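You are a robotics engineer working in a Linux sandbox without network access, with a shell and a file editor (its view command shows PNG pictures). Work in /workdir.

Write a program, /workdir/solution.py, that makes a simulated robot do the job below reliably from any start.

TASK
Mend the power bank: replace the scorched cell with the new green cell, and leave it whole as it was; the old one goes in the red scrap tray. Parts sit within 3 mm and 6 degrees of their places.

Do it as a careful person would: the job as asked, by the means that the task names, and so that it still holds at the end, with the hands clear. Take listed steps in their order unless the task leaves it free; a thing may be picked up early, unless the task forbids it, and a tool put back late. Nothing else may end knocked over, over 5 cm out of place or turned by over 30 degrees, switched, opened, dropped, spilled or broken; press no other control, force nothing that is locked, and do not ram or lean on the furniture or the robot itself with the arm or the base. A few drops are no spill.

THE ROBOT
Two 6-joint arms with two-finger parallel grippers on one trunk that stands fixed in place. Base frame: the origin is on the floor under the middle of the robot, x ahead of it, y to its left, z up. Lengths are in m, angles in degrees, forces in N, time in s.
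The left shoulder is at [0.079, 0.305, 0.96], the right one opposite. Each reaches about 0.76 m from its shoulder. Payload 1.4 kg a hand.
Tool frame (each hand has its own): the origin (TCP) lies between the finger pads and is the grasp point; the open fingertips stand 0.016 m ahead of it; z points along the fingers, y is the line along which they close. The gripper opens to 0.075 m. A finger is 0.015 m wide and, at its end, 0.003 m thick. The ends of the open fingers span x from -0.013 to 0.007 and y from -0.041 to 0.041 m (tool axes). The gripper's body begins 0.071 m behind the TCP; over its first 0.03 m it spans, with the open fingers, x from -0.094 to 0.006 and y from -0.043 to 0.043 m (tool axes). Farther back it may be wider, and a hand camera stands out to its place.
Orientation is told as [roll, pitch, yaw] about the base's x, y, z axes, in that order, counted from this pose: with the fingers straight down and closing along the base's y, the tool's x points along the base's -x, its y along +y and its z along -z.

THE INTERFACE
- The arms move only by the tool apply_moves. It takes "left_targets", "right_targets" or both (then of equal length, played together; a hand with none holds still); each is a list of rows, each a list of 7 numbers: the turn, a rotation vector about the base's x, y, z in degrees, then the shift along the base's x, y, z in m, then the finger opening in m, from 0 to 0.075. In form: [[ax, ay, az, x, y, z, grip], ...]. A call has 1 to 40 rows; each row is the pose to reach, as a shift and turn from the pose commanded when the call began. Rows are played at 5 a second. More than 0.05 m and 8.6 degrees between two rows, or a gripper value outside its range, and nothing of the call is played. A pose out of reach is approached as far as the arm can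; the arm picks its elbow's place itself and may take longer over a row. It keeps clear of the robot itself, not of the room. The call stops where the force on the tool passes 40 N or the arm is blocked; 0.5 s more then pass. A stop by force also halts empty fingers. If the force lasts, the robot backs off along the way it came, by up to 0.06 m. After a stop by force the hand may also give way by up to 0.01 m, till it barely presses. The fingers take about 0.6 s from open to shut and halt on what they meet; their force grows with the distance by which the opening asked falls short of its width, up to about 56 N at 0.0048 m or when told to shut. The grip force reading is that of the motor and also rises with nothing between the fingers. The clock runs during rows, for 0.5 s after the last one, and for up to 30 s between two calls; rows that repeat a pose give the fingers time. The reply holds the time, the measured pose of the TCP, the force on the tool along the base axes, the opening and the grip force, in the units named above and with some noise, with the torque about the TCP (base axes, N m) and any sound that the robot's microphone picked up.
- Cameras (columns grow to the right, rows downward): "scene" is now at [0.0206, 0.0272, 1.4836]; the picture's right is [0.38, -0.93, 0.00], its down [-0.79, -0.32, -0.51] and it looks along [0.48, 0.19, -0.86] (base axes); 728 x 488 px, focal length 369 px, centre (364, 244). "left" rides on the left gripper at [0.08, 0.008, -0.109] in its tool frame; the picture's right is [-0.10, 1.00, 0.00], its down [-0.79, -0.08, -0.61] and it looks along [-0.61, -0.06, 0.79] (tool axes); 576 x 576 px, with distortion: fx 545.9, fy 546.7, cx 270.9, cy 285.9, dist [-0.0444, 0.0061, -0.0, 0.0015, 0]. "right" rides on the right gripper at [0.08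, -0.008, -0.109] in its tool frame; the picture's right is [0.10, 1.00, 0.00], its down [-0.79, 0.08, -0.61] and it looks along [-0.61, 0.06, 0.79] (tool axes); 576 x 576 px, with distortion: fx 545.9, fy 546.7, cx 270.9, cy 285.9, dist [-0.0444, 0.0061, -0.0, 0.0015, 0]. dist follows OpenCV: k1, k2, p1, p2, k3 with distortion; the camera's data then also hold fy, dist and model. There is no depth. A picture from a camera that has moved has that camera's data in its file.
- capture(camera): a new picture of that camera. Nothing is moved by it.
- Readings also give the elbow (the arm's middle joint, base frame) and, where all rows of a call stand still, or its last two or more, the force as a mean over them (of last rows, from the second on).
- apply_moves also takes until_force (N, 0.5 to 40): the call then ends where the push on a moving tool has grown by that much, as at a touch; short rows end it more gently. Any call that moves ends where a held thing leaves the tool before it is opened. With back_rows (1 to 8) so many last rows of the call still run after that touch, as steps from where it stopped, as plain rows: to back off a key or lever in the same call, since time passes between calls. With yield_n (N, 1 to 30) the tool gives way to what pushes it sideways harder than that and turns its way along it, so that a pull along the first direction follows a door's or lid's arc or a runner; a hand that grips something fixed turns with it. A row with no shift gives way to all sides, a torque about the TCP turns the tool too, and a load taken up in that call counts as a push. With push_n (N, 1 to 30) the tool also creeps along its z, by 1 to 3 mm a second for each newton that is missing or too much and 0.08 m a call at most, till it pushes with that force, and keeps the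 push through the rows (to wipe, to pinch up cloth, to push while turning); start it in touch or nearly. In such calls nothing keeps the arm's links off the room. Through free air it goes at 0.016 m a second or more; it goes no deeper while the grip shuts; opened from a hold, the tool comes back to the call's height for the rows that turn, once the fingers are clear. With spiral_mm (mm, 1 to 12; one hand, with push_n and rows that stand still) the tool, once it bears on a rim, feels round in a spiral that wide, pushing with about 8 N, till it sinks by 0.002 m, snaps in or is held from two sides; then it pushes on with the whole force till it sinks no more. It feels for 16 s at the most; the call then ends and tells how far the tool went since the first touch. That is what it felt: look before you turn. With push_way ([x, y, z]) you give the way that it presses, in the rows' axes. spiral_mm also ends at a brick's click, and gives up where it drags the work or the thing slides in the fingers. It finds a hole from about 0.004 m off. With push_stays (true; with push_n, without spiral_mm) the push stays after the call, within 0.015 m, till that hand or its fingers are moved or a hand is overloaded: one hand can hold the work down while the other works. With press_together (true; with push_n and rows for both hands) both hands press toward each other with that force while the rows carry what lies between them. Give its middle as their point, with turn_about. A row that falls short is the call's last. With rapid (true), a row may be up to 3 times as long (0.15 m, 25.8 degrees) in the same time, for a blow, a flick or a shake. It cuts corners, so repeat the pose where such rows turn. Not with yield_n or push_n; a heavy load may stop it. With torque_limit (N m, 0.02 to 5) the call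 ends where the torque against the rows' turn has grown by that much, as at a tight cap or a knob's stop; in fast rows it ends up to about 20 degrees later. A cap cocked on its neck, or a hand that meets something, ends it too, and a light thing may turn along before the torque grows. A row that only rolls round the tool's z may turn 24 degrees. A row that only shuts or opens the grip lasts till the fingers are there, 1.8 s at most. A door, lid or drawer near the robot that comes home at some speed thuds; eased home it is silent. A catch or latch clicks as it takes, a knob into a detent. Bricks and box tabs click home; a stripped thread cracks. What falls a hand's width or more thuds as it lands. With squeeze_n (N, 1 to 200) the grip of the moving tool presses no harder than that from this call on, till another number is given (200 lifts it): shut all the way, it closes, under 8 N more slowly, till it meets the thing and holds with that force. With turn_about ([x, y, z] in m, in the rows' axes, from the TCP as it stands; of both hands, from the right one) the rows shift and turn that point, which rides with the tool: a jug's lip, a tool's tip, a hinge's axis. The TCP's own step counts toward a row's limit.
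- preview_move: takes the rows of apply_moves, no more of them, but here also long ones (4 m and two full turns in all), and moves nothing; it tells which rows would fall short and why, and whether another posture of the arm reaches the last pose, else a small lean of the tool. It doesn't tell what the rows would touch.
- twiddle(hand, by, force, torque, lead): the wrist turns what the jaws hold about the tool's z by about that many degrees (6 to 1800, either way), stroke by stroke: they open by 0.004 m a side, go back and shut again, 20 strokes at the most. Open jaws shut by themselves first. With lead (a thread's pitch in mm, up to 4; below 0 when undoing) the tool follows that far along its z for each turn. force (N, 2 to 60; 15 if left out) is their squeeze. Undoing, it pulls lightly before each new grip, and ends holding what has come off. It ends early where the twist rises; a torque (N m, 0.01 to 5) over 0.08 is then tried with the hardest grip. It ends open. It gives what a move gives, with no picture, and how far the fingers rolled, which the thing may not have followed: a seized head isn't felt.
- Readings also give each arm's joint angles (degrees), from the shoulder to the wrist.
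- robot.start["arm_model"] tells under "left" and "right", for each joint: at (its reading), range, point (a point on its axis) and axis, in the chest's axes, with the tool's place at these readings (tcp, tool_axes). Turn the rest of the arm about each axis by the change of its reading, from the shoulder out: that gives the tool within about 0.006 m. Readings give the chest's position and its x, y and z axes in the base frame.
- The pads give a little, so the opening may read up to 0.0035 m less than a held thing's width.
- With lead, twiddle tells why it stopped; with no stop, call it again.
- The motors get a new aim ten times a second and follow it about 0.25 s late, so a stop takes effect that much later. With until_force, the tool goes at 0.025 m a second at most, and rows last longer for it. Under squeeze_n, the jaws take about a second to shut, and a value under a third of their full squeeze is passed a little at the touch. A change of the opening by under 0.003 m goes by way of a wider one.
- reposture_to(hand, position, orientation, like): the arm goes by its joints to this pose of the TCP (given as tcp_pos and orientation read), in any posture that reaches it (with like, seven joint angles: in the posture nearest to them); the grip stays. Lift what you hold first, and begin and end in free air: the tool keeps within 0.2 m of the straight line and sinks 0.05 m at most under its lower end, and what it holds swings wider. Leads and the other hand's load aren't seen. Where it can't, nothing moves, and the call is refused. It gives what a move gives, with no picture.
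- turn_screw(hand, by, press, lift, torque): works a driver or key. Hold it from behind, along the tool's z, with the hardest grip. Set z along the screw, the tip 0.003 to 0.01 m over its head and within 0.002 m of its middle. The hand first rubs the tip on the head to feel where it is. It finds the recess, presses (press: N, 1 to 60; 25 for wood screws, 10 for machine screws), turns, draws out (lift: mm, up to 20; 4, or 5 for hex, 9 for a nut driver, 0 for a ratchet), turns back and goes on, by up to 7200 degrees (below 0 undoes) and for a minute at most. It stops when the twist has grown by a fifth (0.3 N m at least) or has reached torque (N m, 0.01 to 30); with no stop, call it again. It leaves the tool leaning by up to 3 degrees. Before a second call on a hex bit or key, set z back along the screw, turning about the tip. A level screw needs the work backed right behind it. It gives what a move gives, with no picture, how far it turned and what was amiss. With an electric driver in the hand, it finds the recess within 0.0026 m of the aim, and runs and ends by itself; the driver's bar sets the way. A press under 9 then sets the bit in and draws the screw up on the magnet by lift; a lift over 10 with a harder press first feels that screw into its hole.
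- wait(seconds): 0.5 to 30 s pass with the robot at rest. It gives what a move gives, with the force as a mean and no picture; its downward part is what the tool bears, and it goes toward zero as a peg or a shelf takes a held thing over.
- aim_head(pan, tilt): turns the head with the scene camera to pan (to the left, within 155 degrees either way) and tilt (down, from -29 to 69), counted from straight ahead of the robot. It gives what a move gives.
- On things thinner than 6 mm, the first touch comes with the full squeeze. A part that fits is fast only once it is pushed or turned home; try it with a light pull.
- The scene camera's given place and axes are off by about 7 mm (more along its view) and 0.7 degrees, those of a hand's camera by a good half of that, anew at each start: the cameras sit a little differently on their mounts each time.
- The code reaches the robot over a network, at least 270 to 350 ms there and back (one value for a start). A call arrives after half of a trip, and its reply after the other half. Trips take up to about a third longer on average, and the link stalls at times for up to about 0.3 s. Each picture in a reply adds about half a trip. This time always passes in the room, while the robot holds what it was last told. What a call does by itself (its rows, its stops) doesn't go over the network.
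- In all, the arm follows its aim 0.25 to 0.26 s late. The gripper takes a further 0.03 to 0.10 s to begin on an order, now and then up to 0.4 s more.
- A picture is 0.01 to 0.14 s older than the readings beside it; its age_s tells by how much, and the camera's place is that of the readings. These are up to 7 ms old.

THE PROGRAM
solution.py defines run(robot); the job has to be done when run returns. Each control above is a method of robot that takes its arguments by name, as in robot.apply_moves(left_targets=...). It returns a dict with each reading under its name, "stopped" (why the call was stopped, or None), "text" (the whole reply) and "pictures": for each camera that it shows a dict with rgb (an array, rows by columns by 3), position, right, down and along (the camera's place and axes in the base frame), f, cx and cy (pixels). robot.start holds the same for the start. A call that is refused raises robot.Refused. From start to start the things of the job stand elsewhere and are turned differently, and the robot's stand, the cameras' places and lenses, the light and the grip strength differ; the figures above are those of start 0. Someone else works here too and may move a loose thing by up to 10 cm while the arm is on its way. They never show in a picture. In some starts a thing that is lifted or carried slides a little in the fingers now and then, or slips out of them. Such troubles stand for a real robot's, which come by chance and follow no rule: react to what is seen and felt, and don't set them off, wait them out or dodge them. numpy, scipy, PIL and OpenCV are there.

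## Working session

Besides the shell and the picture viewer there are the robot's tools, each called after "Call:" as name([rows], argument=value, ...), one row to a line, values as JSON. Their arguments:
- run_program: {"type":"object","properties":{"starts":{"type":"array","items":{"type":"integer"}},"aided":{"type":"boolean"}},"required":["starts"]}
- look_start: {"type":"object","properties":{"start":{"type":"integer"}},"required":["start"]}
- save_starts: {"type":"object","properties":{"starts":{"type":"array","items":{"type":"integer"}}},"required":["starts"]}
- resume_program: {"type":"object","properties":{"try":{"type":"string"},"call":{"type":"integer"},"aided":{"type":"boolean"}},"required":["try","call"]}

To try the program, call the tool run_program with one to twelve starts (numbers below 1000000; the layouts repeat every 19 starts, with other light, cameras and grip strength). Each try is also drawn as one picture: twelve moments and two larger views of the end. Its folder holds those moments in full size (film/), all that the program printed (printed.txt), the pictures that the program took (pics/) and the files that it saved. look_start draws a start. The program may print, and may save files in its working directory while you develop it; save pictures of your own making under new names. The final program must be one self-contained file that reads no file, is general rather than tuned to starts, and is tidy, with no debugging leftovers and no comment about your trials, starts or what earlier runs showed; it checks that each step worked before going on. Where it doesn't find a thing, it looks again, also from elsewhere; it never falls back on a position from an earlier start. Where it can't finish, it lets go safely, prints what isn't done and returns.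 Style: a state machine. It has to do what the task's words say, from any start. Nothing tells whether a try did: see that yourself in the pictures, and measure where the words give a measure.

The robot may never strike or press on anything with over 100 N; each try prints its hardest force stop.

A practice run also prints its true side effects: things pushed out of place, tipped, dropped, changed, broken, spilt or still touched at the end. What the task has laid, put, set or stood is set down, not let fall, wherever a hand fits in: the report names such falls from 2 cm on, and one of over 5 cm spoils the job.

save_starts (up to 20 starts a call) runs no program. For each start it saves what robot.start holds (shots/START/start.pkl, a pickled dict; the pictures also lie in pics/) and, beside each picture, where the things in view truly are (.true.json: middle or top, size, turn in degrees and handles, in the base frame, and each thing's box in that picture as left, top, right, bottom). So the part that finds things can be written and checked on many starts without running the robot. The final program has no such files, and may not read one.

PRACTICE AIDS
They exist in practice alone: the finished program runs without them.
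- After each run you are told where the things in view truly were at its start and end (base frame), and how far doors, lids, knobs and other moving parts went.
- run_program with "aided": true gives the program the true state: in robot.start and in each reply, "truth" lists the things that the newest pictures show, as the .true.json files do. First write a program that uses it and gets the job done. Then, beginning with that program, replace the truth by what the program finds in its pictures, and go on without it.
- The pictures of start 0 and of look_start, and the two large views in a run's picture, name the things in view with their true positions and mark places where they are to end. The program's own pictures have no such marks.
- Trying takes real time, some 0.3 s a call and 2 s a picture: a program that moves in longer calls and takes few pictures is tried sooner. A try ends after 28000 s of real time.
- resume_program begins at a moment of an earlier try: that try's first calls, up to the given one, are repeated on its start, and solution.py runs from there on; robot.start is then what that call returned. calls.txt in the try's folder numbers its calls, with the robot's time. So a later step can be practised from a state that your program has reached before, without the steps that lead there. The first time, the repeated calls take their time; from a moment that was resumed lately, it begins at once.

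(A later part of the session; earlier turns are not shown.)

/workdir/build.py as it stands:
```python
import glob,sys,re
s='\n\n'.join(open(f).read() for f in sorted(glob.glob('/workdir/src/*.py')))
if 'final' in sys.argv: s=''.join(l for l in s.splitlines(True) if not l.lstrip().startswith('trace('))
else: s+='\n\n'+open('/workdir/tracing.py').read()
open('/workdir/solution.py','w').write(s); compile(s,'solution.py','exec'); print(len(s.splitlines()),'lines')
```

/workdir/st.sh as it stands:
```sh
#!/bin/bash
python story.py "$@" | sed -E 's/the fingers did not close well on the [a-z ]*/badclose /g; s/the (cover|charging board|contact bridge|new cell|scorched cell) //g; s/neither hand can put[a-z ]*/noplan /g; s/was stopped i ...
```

```bash
cd /workdir; cp -r src old/src_ctx6; python build.py final; grep -n "trace\|tw(" solution.py | head; python -m pyflakes solution.py 2>&1 | head; cat tracing.py | head -150
```

```text
1839 lines
python3.13: No module named pyflakes
# dev-only hooks, appended by build.py
import sys,time; sys.path.insert(0,'/workdir')
from rec import Rec
import looks as _looks
np.set_printoptions(precision=2,suppress=True,linewidth=220)
_T={'log':sys.stdout,'robot':None,'t0':time.process_time(),'draw':True,'dir':'.'}
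_N={'cover':'blue cover','charging board':'charging board','contact bridge':'orange contact bridge','scorched cell':'scorched cell','new cell':'new green cell','scrap tray':'red scrap tray'}
def tw(T): t=to_twist(T); return np.r_[t[:3]/DEG,t[3:]/MM]
def _up(T): i=np.abs(T[2,:3]).argmax(); return '+-'[int(T[2,i]<0)]+'xyz'[i]+'%d'%(np.arccos(min(abs(T[2,i]),1))/DEG)
def _w(*a):
    print(f"{_T['robot'].n:4d}",*[round(float(x),2) if isinstance(x,(float,np.floating)) else x for x in a],file=_T['log'],flush=True)
def _true(name):
    r=_T['robot']; c=[t for t in r.start.get('truth') or [] if t['name']=='blue cover']
    t=[t for t in r.last.get('truth') or [] if t['name']==_N.get(name) and 'centre' in t]
    if not c or not t: return ''
    c=c[0]; t=t[0]; B=shift(*c['centre'][:2],.73)@turn(Z*c['yaw']*DEG)
    return f"TRUE {carry(inv(B),t['centre'])/MM} yaw {t['yaw']-c['yaw']} tilt {t['tilt']}"
def _draw(look,shape,T,others,col):
    if not _T['draw']: return
    n=_T['robot'].n
    if _T.get('n')!=n: _T['n']=n; _T['im']=cv2.resize((255*(np.clip(look.view.rgb[:,:,::-1],0,255)/255)**.75).astype('uint8'),None,fx=1.5,fy=1.5,interpolation=cv2.INTER_CUBIC)
    im=_T['im']
    for p in shape.edges(look.view,T,others).pixels: cv2.circle(im,tuple(int(round(x*8)) for x in (p+.5)*1.5-.5),9,col,-1,cv2.LINE_AA,3)
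    cv2.imwrite(f"{_T['dir']}/f{n:04d}.jpg",im[::-1,::-1] if im.shape[0]==im.shape[1] else im)
def trace(kind,*a):
    if _T['robot'] is None: return
    if kind=='state': _T['state']=a[1].__name__
    if kind in('measure','sightings') and 'looks' in _T: _looks.dump(_T['looks'],_T['robot'],_T.get('state'),kind,*a[:3],a[3] if kind=='measure' else None)
    if kind=='hold' and 'looks' in _T: _looks.dump(_T['looks'],_T['robot'],_T.get('state'),kind,a[0],a[1].load,a[2])
    if kind=='note': _w('  ',*a)
    elif kind=='state': _w('==',a[1].__name__,a[0].part and a[0].part.name,a[0].place,'cpu',round(time.process_time()-_T['t0']))
    elif kind=='move':
        arm,r,n=a; s=arm.side
        _w('     mv',s[0],n,'t',r['clock'],(arm.pose[:3,3]/MM).round(1),'F',r[s+'_ft_force'],'gap',arm.gap/MM,r[s+'_grip_force'],r['stopped'] or '',*[l for l in r['text'].splitlines() if 'heard' in l])
    elif kind=='vise':
        b,arm,look,f=a; d=difference(inv(f.pose)@inv(arm.mount),arm.pose)
        creep=tw(inv(arm.forward(arm.motors)[0])@arm.base@look.view.pose@inv(arm.given_mount))[3:]
        _w('   vise',f.match,round(f.support),'corr',np.r_[d[:3]/DEG,d[3:]/MM],'creep',creep,'q',(arm.joints/DEG).round())
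        fast=(b.vise,b.rack,*(p for p in (b.board,b.cover) if p.seated)); _draw(look,joined(fast),f.pose,b.around(look,*fast),(0,0,255))
        _draw(look,*look.own[0],[],(255,255,0))
    elif kind=='hold':
        b,arm,look,n,w=a; p=arm.load; f=w if w.match>n.match+.1 else n
        _w('   hold',p.name,n.match,tw(arm.mount@n.pose@inv(arm.first_hold)),w.match,tw(arm.mount@w.pose@inv(arm.first_hold)),'mid',carry(look.camera@f.pose,p.middle)/MM,_true(p.name))
        _draw(look,p.shape,f.pose,b.around(look,p),(0,255,255))
    elif kind=='measure':
        b,t,look,g,f,there=a
        _w('   measure',t.name,there,f.match,round(f.support),tw(inv(g)@look.camera@f.pose),'mid',carry(look.camera@f.pose,t.middle)/MM,_true(t.name))
        _draw(look,t.shape,f.pose,b.around(look,t),(255,0,255) if there else (255,255,255))
    elif kind=='sightings':
        b,t,look,S=a; S=sorted(S,key=first,reverse=True)
        _w('   sightings',t.name,*['| %s s%.2f m%.2f %s'%(_up(p),s,f.match,(carry(p,t.middle)/MM).round()) for s,p,f in S[:2]],_true(t.name))
        if S: _draw(look,t.shape,S[0][2].pose,b.around(look,t),(255,0,255))
    elif kind=='plan':
        p,best=a[:2]
        if best: _w('   plan',p.name,best.cost,best.arm.side,'tool z',(best.source@inv(best.grasp.hold))[:3,2],'at',inv(best.grasp.hold)[:3,3]/MM,'goal',_up(best.goal),tw(best.goal).round(),*a[2:])
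        else: _w('   plan',p.name,'NONE')
def run(robot):
    robot=Rec(robot); _T['robot']=robot; _T['log']=open('log.txt','w'); _T['looks']=open('looks.pkl','wb')
    Job(robot).run()
```

Call:
run_program(starts=[100,101,102,103,104,105,106,107,108,109,110,113])

```text
start 100: the program ran to its end; ended at 592 s after 293 calls; force stops 0; side effects: none; picture: runs/021_start100/film.png
truly, at the start (base frame, m): new green cell middle [0.48, -0.171, 0.763], turned -26.0 degrees; blue cover middle [0.48, -0.03, 0.807], turned -90.0 degrees; red scrap tray top [0.4, 0.17, 0.734], turned -90.0 degrees; red scrap tray middle [0.4, 0.17, 0.742], turned -90.0 degrees; white cell holder middle [0.41, -0.21, 0.739], turned -90.0 degrees; power bank leaflet middle [0.66, -0.032, 0.863], turned -84.0 degrees
truly, at the end (base frame, m): blue cover middle [0.48, -0.03, 0.807], turned -90.0 degrees; scorched cell middle [0.4, 0.172, 0.767], turned -130.0 degrees; red scrap tray top [0.4, 0.17, 0.734], turned -90.0 degrees; white cell holder middle [0.41, -0.21, 0.739], turned -90.0 degrees; red scrap tray middle [0.4, 0.17, 0.742], turned -90.0 degrees; silver lens adapter middle [0.465, 0.475, 0.742], turned -90.0 degrees; zoom lens middle [0.465, 0.555, 0.776], turned -90.0 degrees; red column knob middle [0.55, 0.475, 0.739], turned -90.0 degrees; blue camera middle [0.55, 0.555, 0.75], turned -90.0 degrees; small monitor middle [0.645, 0.435, 0.775], turned -90.0 degrees
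grasp: the fingers did not close well on the contact bridge
The power bank is mended.

start 101: the program ran to its end; ended at 469 s after 228 calls; force stops 0; side effects: none; picture: runs/021_start101/film.png
truly, at the start (base frame, m): new green cell middle [0.43, 0.131, 0.763], turned 168.0 degrees; blue cover middle [0.431, 0.247, 0.807], turned -45.0 degrees; red scrap tray top [0.233, 0.332, 0.734], turned -45.0 degrees; red scrap tray middle [0.233, 0.332, 0.742], turned -45.0 degrees; red column knob middle [0.124, 0.654, 0.739], turned -45.0 degrees; silver lens adapter middle [0.064, 0.594, 0.742], turned -45.0 degrees; power bank leaflet middle [0.635, 0.406, 0.863], turned -64.0 degrees; zoom lens middle [0.007, 0.651, 0.776], turned -45.0 degrees; blue camera middle [0.067, 0.711, 0.75], turned -45.0 degrees; white cell holder middle [0.509, 0.071, 0.739], turned -45.0 degrees
truly, at the end (base frame, m): blue cover middle [0.431, 0.247, 0.807], turned -45.0 degrees; scorched cell middle [0.232, 0.33, 0.767], turned -84.0 degrees; red scrap tray top [0.233, 0.332, 0.734], turned -45.0 degrees; red scrap tray middle [0.233, 0.332, 0.742], turned -45.0 degrees; small monitor middle [0.219, 0.693, 0.775], turned -45.0 degrees; wooden monitor holder middle [0.219, 0.693, 0.739], turned -45.0 degrees; zoom lens middle [0.007, 0.651, 0.776], turned -45.0 degrees
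The power bank is mended.

start 102: the program ran to its end; ended at 556 s after 265 calls; force stops 0; side effects: none; picture: runs/021_start102/film.png
truly, at the start (base frame, m): new green cell middle [0.33, 0.456, 0.763], turned 105.0 degrees; blue cover middle [0.396, 0.354, 0.807], turned -45.0 degrees; red scrap tray top [0.198, 0.438, 0.734], turned -45.0 degrees; red scrap tray middle [0.198, 0.438, 0.742], turned -45.0 degrees; silver lens adapter middle [0.028, 0.7, 0.742], turned -45.0 degrees; red column knob middle [0.088, 0.76, 0.739], turned -45.0 degrees; zoom lens middle [-0.028, 0.757, 0.776], turned -45.0 degrees; wooden monitor holder middle [0.184, 0.799, 0.739], turned -45.0 degrees; blue camera middle [0.032, 0.817, 0.75], turned -45.0 degrees
truly, at the end (base frame, m): blue cover middle [0.396, 0.354, 0.807], turned -45.0 degrees; scorched cell middle [0.214, 0.445, 0.767], turned -44.0 degrees; red scrap tray top [0.198, 0.438, 0.734], turned -45.0 degrees; red scrap tray middle [0.198, 0.438, 0.742], turned -45.0 degrees; small monitor middle [0.184, 0.799, 0.775], turned -45.0 degrees; zoom lens middle [-0.028, 0.757, 0.776], turned -45.0 degrees
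carry_over: the left arm was stopped in row 21 (left hand): the held thing left the tool; the commanded pose is now the measured one
The power bank is mended.

start 103: the program ran to its end; ended at 458 s after 227 calls; force stops 0; side effects: none; picture: runs/021_start103/film.png
truly, at the start (base frame, m): new green cell middle [0.582, 0.304, 0.763], turned 3.0 degrees; blue cover middle [0.431, 0.389, 0.807], turned -45.0 degrees; red scrap tray top [0.233, 0.474, 0.734], turned -45.0 degrees; red scrap tray middle [0.233, 0.474, 0.742], turned -45.0 degrees; white cell holder middle [0.509, 0.212, 0.739], turned -45.0 degrees; power bank leaflet middle [0.667, 0.548, 0.863], turned -55.0 degrees
truly, at the end (base frame, m): blue cover middle [0.431, 0.389, 0.807], turned -45.0 degrees; scorched cell middle [0.237, 0.468, 0.767], turned -45.0 degrees; red scrap tray top [0.233, 0.474, 0.734], turned -45.0 degrees; red scrap tray middle [0.233, 0.474, 0.742], turned -45.0 degrees; zoom lens middle [0.007, 0.792, 0.776], turned -45.0 degrees; wooden monitor holder middle [0.219, 0.834, 0.739], turned -45.0 degrees
The power bank is mended.

start 104: the program ran to its end; ended at 481 s after 230 calls; force stops 0; side effects: none; picture: runs/021_start104/film.png
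truly, at the start (base frame, m): new green cell middle [0.571, 0.231, 0.763], turned 94.0 degrees; blue cover middle [0.396, 0.354, 0.807], turned -45.0 degrees; red scrap tray top [0.198, 0.438, 0.734], turned -45.0 degrees; red scrap tray middle [0.198, 0.438, 0.742], turned -45.0 degrees; white cell holder middle [0.474, 0.177, 0.739], turned -45.0 degrees; power bank leaflet middle [0.614, 0.541, 0.863], turned -31.0 degrees
truly, at the end (base frame, m): blue cover middle [0.396, 0.354, 0.807], turned -45.0 degrees; scorched cell middle [0.229, 0.432, 0.767], turned -25.0 degrees; red scrap tray top [0.198, 0.438, 0.734], turned -45.0 degrees; red scrap tray middle [0.198, 0.438, 0.742], turned -45.0 degrees; small monitor middle [0.184, 0.799, 0.775], turned -45.0 degrees; zoom lens middle [-0.028, 0.757, 0.776], turned -45.0 degrees
The power bank is mended.

start 105: the program ran to its end; ended at 523 s after 251 calls; force stops 0; side effects: none; picture: runs/021_start105/film.png
truly, at the start (base frame, m): new green cell middle [0.606, 0.275, 0.763], turned 98.0 degrees; blue cover middle [0.502, 0.247, 0.807], turned -45.0 degrees; red scrap tray top [0.457, 0.122, 0.734], turned 162.0 degrees; red scrap tray middle [0.457, 0.122, 0.742], turned 162.0 degrees; white cell holder middle [0.58, 0.071, 0.739], turned -45.0 degrees
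truly, at the end (base frame, m): blue cover middle [0.502, 0.247, 0.807], turned -45.0 degrees; scorched cell middle [0.462, 0.12, 0.767], turned -39.0 degrees; red scrap tray top [0.457, 0.122, 0.734], turned 162.0 degrees; small monitor middle [0.29, 0.693, 0.775], turned -45.0 degrees; wooden monitor holder middle [0.29, 0.693, 0.739], turned -45.0 degrees
approach: the way is out of the left arm's reach
The power bank is mended.

start 106: the program ran to its end; ended at 497 s after 249 calls; force stops 0; side effects: none; picture: runs/021_start106/film.png
truly, at the start (base frame, m): new green cell middle [0.489, 0.32, 0.763], turned -81.0 degrees; blue cover middle [0.431, 0.247, 0.807], turned -45.0 degrees; red scrap tray top [0.353, 0.195, 0.734], turned -60.0 degrees; red scrap tray middle [0.353, 0.195, 0.742], turned -60.0 degrees; power bank leaflet middle [0.556, 0.483, 0.863], turned -43.0 degrees; white cell holder middle [0.509, 0.071, 0.739], turned -45.0 degrees; small monitor middle [0.219, 0.693, 0.775], turned -45.0 degrees; silver lens adapter middle [0.064, 0.594, 0.742], turned -45.0 degrees
truly, at the end (base frame, m): blue cover middle [0.431, 0.247, 0.807], turned -45.0 degrees; scorched cell middle [0.352, 0.194, 0.767], turned -41.0 degrees; red scrap tray top [0.353, 0.195, 0.734], turned -60.0 degrees; small monitor middle [0.219, 0.693, 0.775], turned -45.0 degrees; wooden monitor holder middle [0.219, 0.693, 0.739], turned -45.0 degrees; zoom lens middle [0.007, 0.651, 0.776], turned -45.0 degrees; power bank leaflet middle [0.556, 0.483, 0.863], turned -43.0 degrees; red scrap tray middle [0.353, 0.195, 0.742], turned -60.0 degrees
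grasp: the fingers did not close well on the contact bridge
The power bank is mended.

start 107: the program ran to its end; ended at 494 s after 250 calls; force stops 0; side effects: none; picture: runs/021_start107/film.png
truly, at the start (base frame, m): new green cell middle [0.578, 0.287, 0.763], turned 108.0 degrees; blue cover middle [0.431, 0.318, 0.807], turned -45.0 degrees; red scrap tray top [0.233, 0.403, 0.734], turned -45.0 degrees; red scrap tray middle [0.233, 0.403, 0.742], turned -45.0 degrees; power bank leaflet middle [0.626, 0.455, 0.863], turned -41.0 degrees; white cell holder middle [0.509, 0.141, 0.739], turned -45.0 degrees
truly, at the end (base frame, m): blue cover middle [0.431, 0.318, 0.807], turned -45.0 degrees; scorched cell middle [0.263, 0.396, 0.767], turned -63.0 degrees; red scrap tray top [0.233, 0.403, 0.734], turned -45.0 degrees; red scrap tray middle [0.233, 0.403, 0.742], turned -45.0 degrees; zoom lens middle [0.007, 0.721, 0.776], turned -45.0 degrees
The power bank is mended.

start 108: the program ran to its end; ended at 553 s after 276 calls; force stops 0; side effects: none; picture: runs/021_start108/film.png
truly, at the start (base frame, m): new green cell middle [0.366, -0.136, 0.763], turned 108.0 degrees; blue cover middle [0.48, -0.03, 0.807], turned -90.0 degrees; red scrap tray top [0.4, 0.17, 0.734], turned -90.0 degrees; red scrap tray middle [0.4, 0.17, 0.742], turned -90.0 degrees; white cell holder middle [0.41, -0.21, 0.739], turned -90.0 degrees
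truly, at the end (base frame, m): blue cover middle [0.48, -0.03, 0.807], turned -90.0 degrees; scorched cell middle [0.401, 0.173, 0.767], turned -129.0 degrees; red scrap tray top [0.4, 0.17, 0.734], turned -90.0 degrees; white cell holder middle [0.41, -0.21, 0.739], turned -90.0 degrees; silver lens adapter middle [0.465, 0.475, 0.742], turned -90.0 degrees; red scrap tray middle [0.4, 0.17, 0.742], turned -90.0 degrees; zoom lens middle [0.465, 0.555, 0.776], turned -90.0 degrees; red column knob middle [0.55, 0.475, 0.739], turned -90.0 degrees; blue camera middle [0.55, 0.555, 0.75], turned -90.0 degrees; small monitor middle [0.645, 0.435, 0.775], turned -90.0 degrees
grasp: the fingers did not close well on the charging board
grasp: the fingers did not close well on the contact bridge
grasp: the fingers did not close well on the contact bridge
The power bank is mended.

start 109: the program ran to its end; ended at 487 s after 245 calls; force stops 0; side effects: none; picture: runs/021_start109/film.png
truly, at the start (base frame, m): new green cell middle [0.278, -0.134, 0.763], turned 117.0 degrees; blue cover middle [0.48, -0.03, 0.807], turned -90.0 degrees; red scrap tray top [0.4, 0.17, 0.734], turned -90.0 degrees; red scrap tray middle [0.4, 0.17, 0.742], turned -90.0 degrees; white cell holder middle [0.41, -0.21, 0.739], turned -90.0 degrees
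truly, at the end (base frame, m): blue cover middle [0.48, -0.03, 0.807], turned -90.0 degrees; scorched cell middle [0.401, 0.171, 0.767], turned -110.0 degrees; red scrap tray top [0.4, 0.17, 0.734], turned -90.0 degrees; white cell holder middle [0.41, -0.21, 0.739], turned -90.0 degrees; red scrap tray middle [0.4, 0.17, 0.742], turned -90.0 degrees; silver lens adapter middle [0.465, 0.475, 0.742], turned -90.0 degrees; zoom lens middle [0.465, 0.555, 0.776], turned -90.0 degrees; red column knob middle [0.55, 0.475, 0.739], turned -90.0 degrees; blue camera middle [0.55, 0.555, 0.75], turned -90.0 degrees; small monitor middle [0.645, 0.435, 0.775], turned -90.0 degrees
The power bank is mended.

start 110: the program ran to its end; ended at 471 s after 163 calls; force stops 0; side effects: none; picture: runs/021_start110/film.png
truly, at the start (base frame, m): new green cell middle [0.449, -0.176, 0.763], turned 121.0 degrees; blue cover middle [0.53, -0.18, 0.807], turned -90.0 degrees; red scrap tray top [0.45, 0.02, 0.734], turned -90.0 degrees; red scrap tray middle [0.45, 0.02, 0.742], turned -90.0 degrees; white cell holder middle [0.46, -0.36, 0.739], turned -90.0 degrees; silver lens adapter middle [0.515, 0.325, 0.742], turned -90.0 degrees
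truly, at the end (base frame, m): green cell middle [0.53, -0.148, 0.783], turned -90.0 degrees; green cell middle [0.53, -0.169, 0.783], turned -90.0 degrees; new green cell middle [0.449, -0.176, 0.763], turned 121.0 degrees; green cell middle [0.53, -0.211, 0.783], turned -90.0 degrees; orange contact bridge middle [0.569, -0.371, 0.734], turned -119.0 degrees; charging board middle [0.383, -0.328, 0.738], turned -90.0 degrees; blue cover middle [0.352, -0.181, 0.769], turned -90.0 degrees; scorched cell middle [0.423, -0.098, 0.763], turned -91.0 degrees; red scrap tray top [0.45, 0.02, 0.734], turned -90.0 degrees; zoom lens middle [0.515, 0.405, 0.776], turned -90.0 degrees; silver lens adapter middle [0.515, 0.325, 0.742], turned -90.0 degrees; white cell holder middle [0.46, -0.36, 0.739], turned -90.0 degrees; red column knob middle [0.6, 0.325, 0.739], turned -90.0 degrees; blue camera middle [0.6, 0.405, 0.75], turned -90.0 degrees; focus arm middle [0.556, 0.51, 0.744], turned -90.0 degrees; red scrap tray middle [0.45, 0.02, 0.742], turned -90.0 degrees
carry_over: there is no clear way for the left arm
carry_over: there is no clear way for the left arm
carry_over: there is no clear way for the left arm
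carry_over: there is no clear way for the left arm
carry_over: there is no clear way for the left arm
carry_over: there is no clear way for the left arm
carry_over: there is no clear way for the left arm
carry_over: there is no clear way for the left arm
carry_over: there is no clear way for the left arm
carry_over: there is no clear way for the left arm
carry_over: there is no clear way for the left arm
carry_over: there is no clear way for the left arm
Not done: putting the scorched cell in the scrap tray.
Not done: putting the new cell in the power bank.
Not done: putting the contact bridge in the power bank.
Not done: putting the charging board in the power bank.
Not done: putting the cover in the power bank.

start 113: the program ran to its end; ended at 482 s after 236 calls; force stops 0; side effects: none; picture: runs/021_start113/film.png
truly, at the start (base frame, m): new green cell middle [0.482, 0.334, 0.763], turned -37.0 degrees; blue cover middle [0.431, 0.318, 0.807], turned -45.0 degrees; red scrap tray top [0.233, 0.403, 0.734], turned -45.0 degrees; red scrap tray middle [0.233, 0.403, 0.742], turned -45.0 degrees; power bank leaflet middle [0.584, 0.557, 0.863], turned -52.0 degrees; white cell holder middle [0.509, 0.141, 0.739], turned -45.0 degrees
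truly, at the end (base frame, m): blue cover middle [0.431, 0.318, 0.807], turned -45.0 degrees; scorched cell middle [0.252, 0.388, 0.767], turned 96.0 degrees; red scrap tray top [0.233, 0.403, 0.734], turned -45.0 degrees; red scrap tray middle [0.233, 0.403, 0.742], turned -45.0 degrees; zoom lens middle [0.007, 0.721, 0.776], turned -45.0 degrees; power bank leaflet middle [0.584, 0.557, 0.863], turned -52.0 degrees
The power bank is mended.
```

View /workdir/runs/021_start110/film.png

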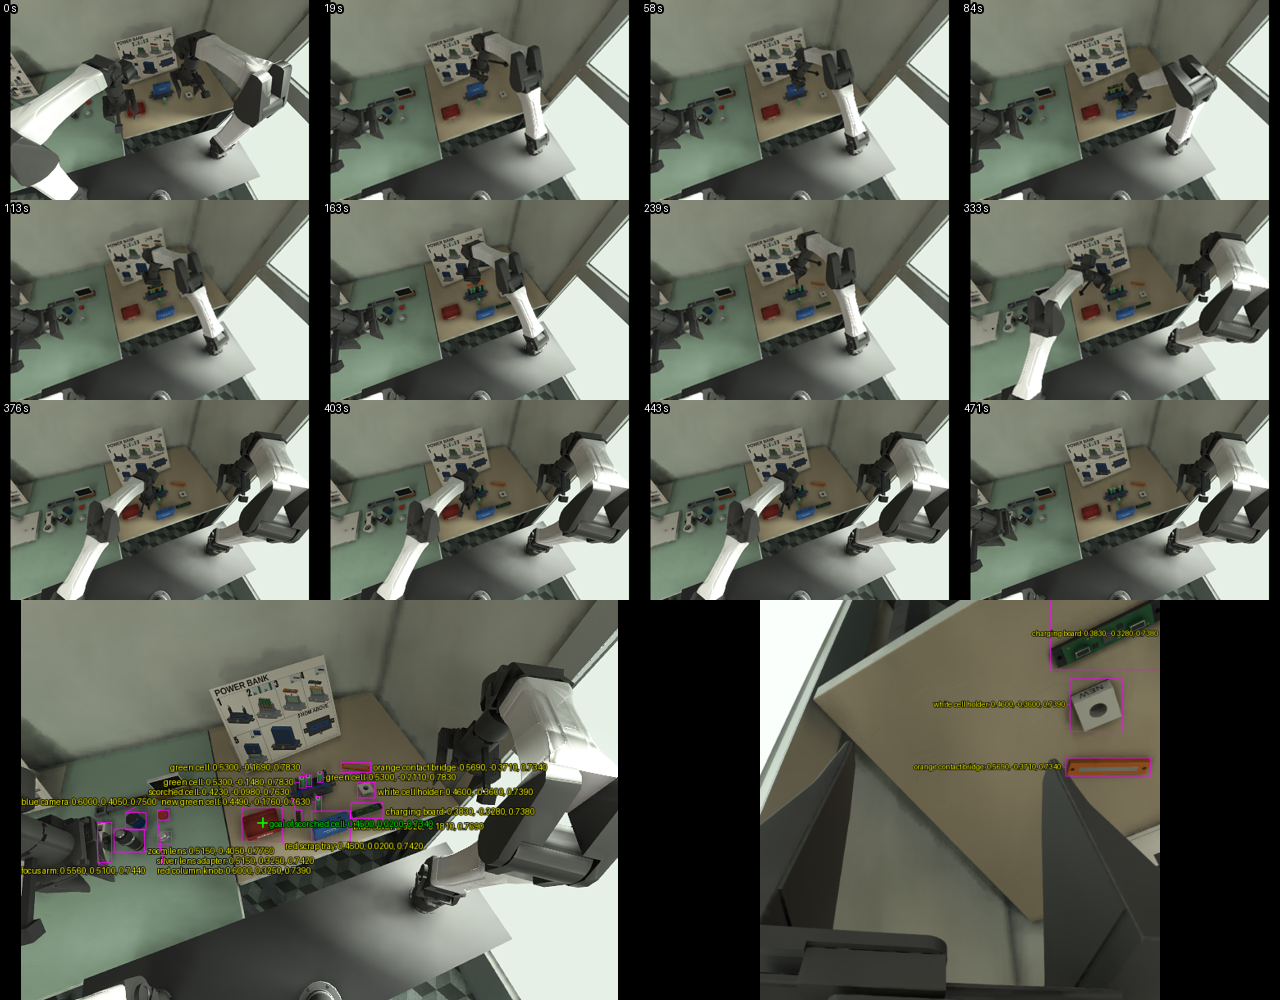

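```bash
cd /workdir; cp solution.py old/final_021.py; cat lg.sh; cat e4.py; ./st.sh 020 all | cut -c1-900
```

```text
#!/bin/bash
# lg.sh run from to [exclude-regex]
awk -v a=$2 -v b=$3 '$1>=a && $1<=b' runs/$1/log.txt | grep -Ev "${4:-travel|mount}" | sed 's/creep.*//; s/  */ /g; s/\[ /[/g' | cut -c1-210

class DropJob(Job):
    """drops the part of given steps once, part of the way to its goal"""
    def maybe(self,h):
        a,p,g=self.arm,self.part,self.rng; k=self.total-len(self.steps)
        if k not in self.drops: return
        self.drops.remove(k)
        way=difference(self.over(h),a.pose); s=g.uniform(*self.span); s=1-s if self.place==IN_BANK else s; way*=s
        if way[5]<0: way[5]*=g.uniform(0,.8)
        else: way[5]/=s**.5
        way[:2]+=g.normal(0,5,2)*DEG
        try: self.planner.go(a,nudged(a.pose,way))
        except Trouble: way[:2]=0; self.planner.go(a,nudged(a.pose,way))
        _w('DROP',p.name,(carry(p.pose,p.middle)/MM).round()); a.set_grip(.06); a.set_grip(0)
    def carry_over(self): self.maybe(.03); return super().carry_over()
    def line_up(self): self.maybe(self.part.free+.02); return super().line_up()
def run(robot):
    robot=Rec(robot); _T['robot']=robot; _T['log']=open('log.txt','w'); _T['looks']=open('looks.pkl','wb')
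    j=DropJob(robot); j.rng=g=np.random.default_rng(int(robot.start['pictures']['scene']['rgb'].sum()))
    j.drops,j.total,j.span=SETUP(g); j.steps=j.steps[:j.total]
    import contextlib,io,traceback
    try:
        with contextlib.redirect_stdout(_T['log']): j.run()
        print('left',len(j.steps))
    except Exception: traceback.print_exc(file=_T['log']); _T['log'].flush(); print('CRASH')
    robot.aim_head(pan=-150,tilt=-25)
# 020_start57 cpu 370 l2>+z0 l3>+z0 
  46 DROP charging board [-100 42 114] !50 slip (-z0 m0.67 [-102 36 9]) l15>-z0 !63 gone (-z0 m0.68 [-102 35 8]) l15>-z0 (-z0 m0.62 [-99 35 9]) l14>-z0 (-z0 m0.67 [-102 35 9]) l15>-z0 (-z0 m0.68 [-102 35 8]) l16>-z0 (-z0 m0.61 [-99 35 9]) l17>-z0 (-z0 m0.64 [-102 35 9]) l16>-z0 SHOVE@126 (-z0 m0.60 [-90 62 9]) !135 noplan (-y0 m0.58 [-86 56 11]) l36>-y0 !146 gone
# 020_start58 cpu 59 r3>+z0 r5>+z0 
  44 DROP charging board [138 21 86] !48 slip (+z0 m0.89 [137 20 8]) r4>+z0 r4>+z0 
  94 DROP contact bridge [219 88 72] !97 slip (+z0 m0.91 [219 87 3]) r2>+z0
# 020_start59 cpu 60 l1>+z0 l3>+z0 
  46 DROP charging board [-126 28 117] !49 slip (+z0 m0.88 [-125 25 8]) l4>+z0 l3>+z0 
  92 DROP contact bridge [-83 22 120] !95 slip (+z0 m0.83 [-94 104 4]) l14>+z0
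# 020_start60 cpu 110 r3>+z0 !26 something holds the right arm back !41 nostay (+z0 m0.73 [-3 -131 39]) r1>+z0 r5>+z0 
  80 DROP charging board [109 16 97] !84 slip (+z0 m0.86 [122 7 8]) r7>+z0 r5>+z0 
  126 DROP contact bridge [237 -163 88] !130 slip (+y0 m0.91 [237 -171 8]) r0>+z0 SHOVE@147 (+y0 m0.89 [237 -171 9]) r0>+z0 SHOVE@162 (+z0 m0.89 [238 -160 2]) r2>+z0
# 020_start62 cpu 79 r3>+z0 r5>+z0 
  48 DROP charging board [143 -137 125] !52 slip (+z0 m0.88 [144 -138 7]) r3>+z0 r4>+z0 
  94 DROP contact bridge [101 6 126] !98 slip (+z0 m0.89 [144 82 3]) !108 noplan (+z0 m0.88 [142 82 3]) (+z0 m0.88 [142 81 2])
# 020_start65 cpu 60 l1>+z0 l3>+z0 
  47 DROP charging board [-60 39 118] !51 slip (+z0 m0.87 [-85 163 10]) l12>+z0 l3>+z0 
  95 DROP contact bridge [-190 46 69] !98 slip (+z0 m0.91 [-190 55 6]) l5>+z0
# 020_start69 cpu 456 l1>+z0 l3>+z0 
  44 DROP charging board [-100 25 95] !49 slip (-z0 m0.66 [-110 39 6]) l19>-z0 SHOVE@65 (-z12 m0.83 [-109 47 4]) l6>-z12 !80 gone (-z12 m0.83 [-111 46 5]) l6>-z12 (-z12 m0.81 [-110 46 5]) l8>-z12 (-z12 m0.82 [-110 46 5]) l9>-z12 (-z12 m0.81 [-110 47 5]) l17>-z12 SHOVE@122 (-z0 m0.70 [-123 60 10]) l5>-z0 SHOVE@142 (-z13 m0.82 [-105 71 6]) l5>-z13 SHOVE@156 (-z13 m0.82 [-89 80 5]) l5>-z13 !170 gone (-z13 m0.80 [-89 80 5]) l6>-z13 SHOVE@180 (-z13 m0.80 [-71 88 5]) l19>-z13 !194 gone (-z13 m0.79 [-65 91 5]) !199 noplan 
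# 020_start71 cpu 80 (+z0 m0.84 [-204 -79 12]) r3>+z0 r5>+z0 
  55 DROP charging board [100 18 111] !59 slip (+z0 m0.91 [114 75 8]) r3>+z0 !80 badclose (+z0 m0.91 [113 75 8]) r3>+z0 r4>+z0 !121 badclose 6>+z0 
  137 DROP contact bridge [177 -119 109] !141 slip (+z0 m0.93 [177 -121 4]) r5>+z0
# 020_start72 cpu 89 (+z0 m0.74 [-204 -80 12]) r8>+z0 !28 the right arm  29 (right han (+z0 m0.87 [61 -187 39]) r2>+z0 r6>+z0 
  79 DROP charging board [146 26 113] !83 slip (+z0 m0.91 [148 25 6]) r3>+z0 r5>+z0 
  130 DROP contact bridge [94 -66 101] !134 slip (+z3 m0.67 [89 -68 11]) r6>+z0
# 020_start86 cpu 70 l2>+z0 l3>+z0 
  44 DROP charging board [-144 86 83] !48 slip (+z0 m0.89 [-144 85 9]) l1>+z0 l3>+z0 
  93 DROP contact bridge [-85 1 102] !97 slip (-y0 m0.64 [-137 3 11]) l0>+z0 SHOVE@116 (+z0 m0.43 [-150 -5 6]) l2>+z0
```

```bash
cd /workdir; python build.py; cat story.py; cat rec.py; cat looks.py
```

```text
1922 lines
# one line per run: drops, sightings by hand, plans, troubles
import sys,glob,re
for d in sorted(glob.glob(f'runs/{sys.argv[1]}*')):
    out=[]; st=''; sight=None
    for l in open(d+'/log.txt'):
        l=re.sub(r'\s+',' ',l.strip()); l=re.sub(r'\.([ \]])',r'\1',l).replace('[ ','['); n=l.split(' ')[0]
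        if m:=re.search(r'== (\w+)',l):
            st=m[1]; cpu=l.split()[-1]
            if st=='choose' and sight: out.append(sight); sight=None
            if st=='shove': out.append(f'SHOVE@{n}')
        elif 'DROP' in l or 'MOVED' in l or 'Error' in l or 'nowhere' in l: out.append('\n  '+l)
        elif 'TROUBLE' in l: out.append(f'!{n} '+l.split('TROUBLE ')[1][:46])
        elif m:=re.search(r'sightings .*? \| (\S+) s\S+ (m\S+) (\[.*?\])',l): sight=f'({m[1]} {m[2]} {m[3]})' if st!='replan' and st!='survey' else None
        elif (m:=re.search(r'plan .*? ([\d.]+) (left|right).*goal (\S+)',l)) and st=='choose' and (len(sys.argv)>2 or out and out[-1][0]=='('): out.append(f'{m[2][0]}{float(m[1]):.0f}>{m[3]}')
    o=[x for i,x in enumerate(out) if not any(re.sub(r'!\d+','',x)==re.sub(r'!\d+','',y) and x[0]=='!' for y in out[max(0,i-3):i])]
    print('#',d[5:],'cpu',cpu,*o[:int(sys.argv[3]) if len(sys.argv)>3 else 40])
import pickle,time,cv2,numpy as np
class Rec:
    """dev wrapper: records every reply"""
    def __init__(s,robot):
        s._r=robot; s.start=robot.start; s.Refused=robot.Refused; s.f=open('rec.pkl','wb'); s.n=0; s.truth={}; s._put('start',{},robot.start)
    def _put(s,name,kw,rep):
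        d=dict(rep); d['pictures']={k:{**p,'rgb':cv2.imencode('.png',np.ascontiguousarray(p['rgb']))[1]} for k,p in (rep.get('pictures') or {}).items()}
        for t in rep.get('truth') or []:
            if 'centre' in t: s.truth[t['name']]=t
        s.last=rep
        pickle.dump((name,kw,d),s.f); s.f.flush()
    def __getattr__(s,name):
        def call(**kw):
            s.n+=1
            try: rep=getattr(s._r,name)(**kw)
            except s.Refused as e: s._put(name,kw,{'refused':str(e)}); raise
            s._put(name,kw,rep); return rep
        return call
def load(path):
    out=[]
    with open(path,'rb') as f:
        while True:
            try: name,kw,d=pickle.load(f)
            except EOFError: return out
            for p in d['pictures'].values(): p['rgb']=cv2.imdecode(p['rgb'],1)
            out.append((name,kw,d))
class End(BaseException): pass
class Replay:
    class Refused(Exception): pass
    def __init__(s,path): s.log=load(path); s.start=s.last=s.log[0][2]; s.n=0; s.truth={}
    def __getattr__(s,name):
        def call(**kw):
            s.n+=1
            if s.n>=len(s.log) or s.log[s.n][0]!=name: raise End(f'replay ends at {s.n}: asked {name}')
            d=s.last=s.log[s.n][2]
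            if 'refused' in d: raise s.Refused(d['refused'])
            for t in d.get('truth') or []:
                if 'centre' in t: s.truth[t['name']]=t
            return d
        return call
# dump (at run time or in a replay) and reload what a fit saw
import pickle,numpy as np
TH=('plate','tray','cover','board','bridge','old','new')
N={'cover':'blue cover','charging board':'charging board','contact bridge':'orange contact bridge','scorched cell':'scorched cell','new cell':'new green cell','scrap tray':'red scrap tray'}
def dump(f,robot,state,kind,b,t,look,guess=None):
    cam=list(robot.last['pictures'])[0] if robot.last.get('pictures') else None
    c=[x for x in robot.start.get('truth') or [] if x['name']=='blue cover']; u=[x for x in robot.last.get('truth') or [] if x['name']==N.get(t.name) and 'centre' in x]; true=None
    if c and u:
        a=np.radians(c[0]['yaw']); R=np.array([[np.cos(a),np.sin(a),0],[-np.sin(a),np.cos(a),0],[0,0,1]]); true=(R@(np.array(u[0]['centre'])-[*c[0]['centre'][:2],.73]),u[0]['yaw']-c[0]['yaw'],u[0]['tilt'])
    pickle.dump(dict(n=robot.n,cam=cam,state=state,kind=kind,name=t.name,camera=look.camera,doubt=look.doubt(np.eye(4)),guess=guess,true=true,bare=np.packbits(b.bare),table=np.packbits(b.table),heights=b.heights.astype('f2'),cells=[c.seat for c in b.cells],
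        things={k:{a:getattr(getattr(b,k),a) for a in('pose','last_pose','hints','seat','seated') if hasattr(getattr(b,k),a)} for k in TH},
        arms=[{**{k:getattr(a,k) for k in('joints','gap','pose','mount','base','hold','first_hold')},'load':a.load and a.load.name} for a in b.arms]),f); f.flush()
def cases(G,pattern,want=lambda e:True):
    import glob,types,cv2
    def raw(p):
        with open(p,'rb') as f:
            while True:
                try: yield pickle.load(f)
                except EOFError: return
    for d in sorted(glob.glob(f'runs/{pattern}*/looks.pkl')):
        d=d[:-10]; D=[e for e in raw(d+'/looks.pkl') if e.update(id=d[5:8]+'/'+d.split('start')[1]+'/'+str(e['n'])) or want(e)]
        if not D: continue
        L=list(raw(d+'/rec.pkl'))
        def pics(n): return {k:{**p,'rgb':cv2.imdecode(p['rgb'],1)} for k,p in L[n][2]['pictures'].items()}
        b=G['Bench'](types.SimpleNamespace(start={**L[0][2],'pictures':pics(0)})); cells=b.cells; by={getattr(b,k).name:getattr(b,k) for k in TH}
        for e in D:
            for k,v in e['things'].items(): vars(getattr(b,k)).update(v)
            b.cells=[c for c in cells if any(np.allclose(c.seat,s) for s in e['cells'])]
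            b.bare,b.table=(np.unpackbits(e[k])[:62500].reshape(250,250)>0 for k in('bare','table')); b.heights=e['heights'].astype(float)
            for a,v in zip(b.arms,e['arms']): vars(a).update(v); a.load=by.get(a.load)
            view=G['View'](pics(e['n'])[e['cam']]); inv,adj=G['inv'],G['adjoint']
            if e['cam']=='scene': own=[(s,inv(e['camera'])@p) for a in b.arms for s,p in a.outline()]; doubt=lambda p,e=e:e['doubt']
            else: a=[a for a in b.arms if a.side==e['cam']][0]; own=[(G['hand_shape'](a.side,round(a.gap*2000)/2),inv(a.mount))]; doubt=lambda p,e=e:adj(inv(p))@e['doubt']@adj(inv(p)).T
            yield b,G['Look'](view,e['camera'],own,doubt),by.get(e['name']),e
if __name__=='__main__':
    import sys,types,io,contextlib
    from rec import *
    for p in sys.argv[1:]:
        m=types.ModuleType('sol'); sys.modules['sol']=m; G=m.__dict__
        exec(compile(open(p+'/solution.py').read(),'sol','exec'),G); r=Replay(p+'/rec.pkl'); f=open(p+'/looks.pkl','wb'); st=[None]
        def trace(kind,*a):
            if kind=='state': st[0]=a[1].__name__
            if kind in('measure','sightings'): dump(f,r,st[0],kind,*a[:3],a[3] if kind=='measure' else None)
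        G['trace']=trace
        try:
            with contextlib.redirect_stdout(io.StringIO()): G['Job'](r).run()
        except End as e: print(p,e)
```

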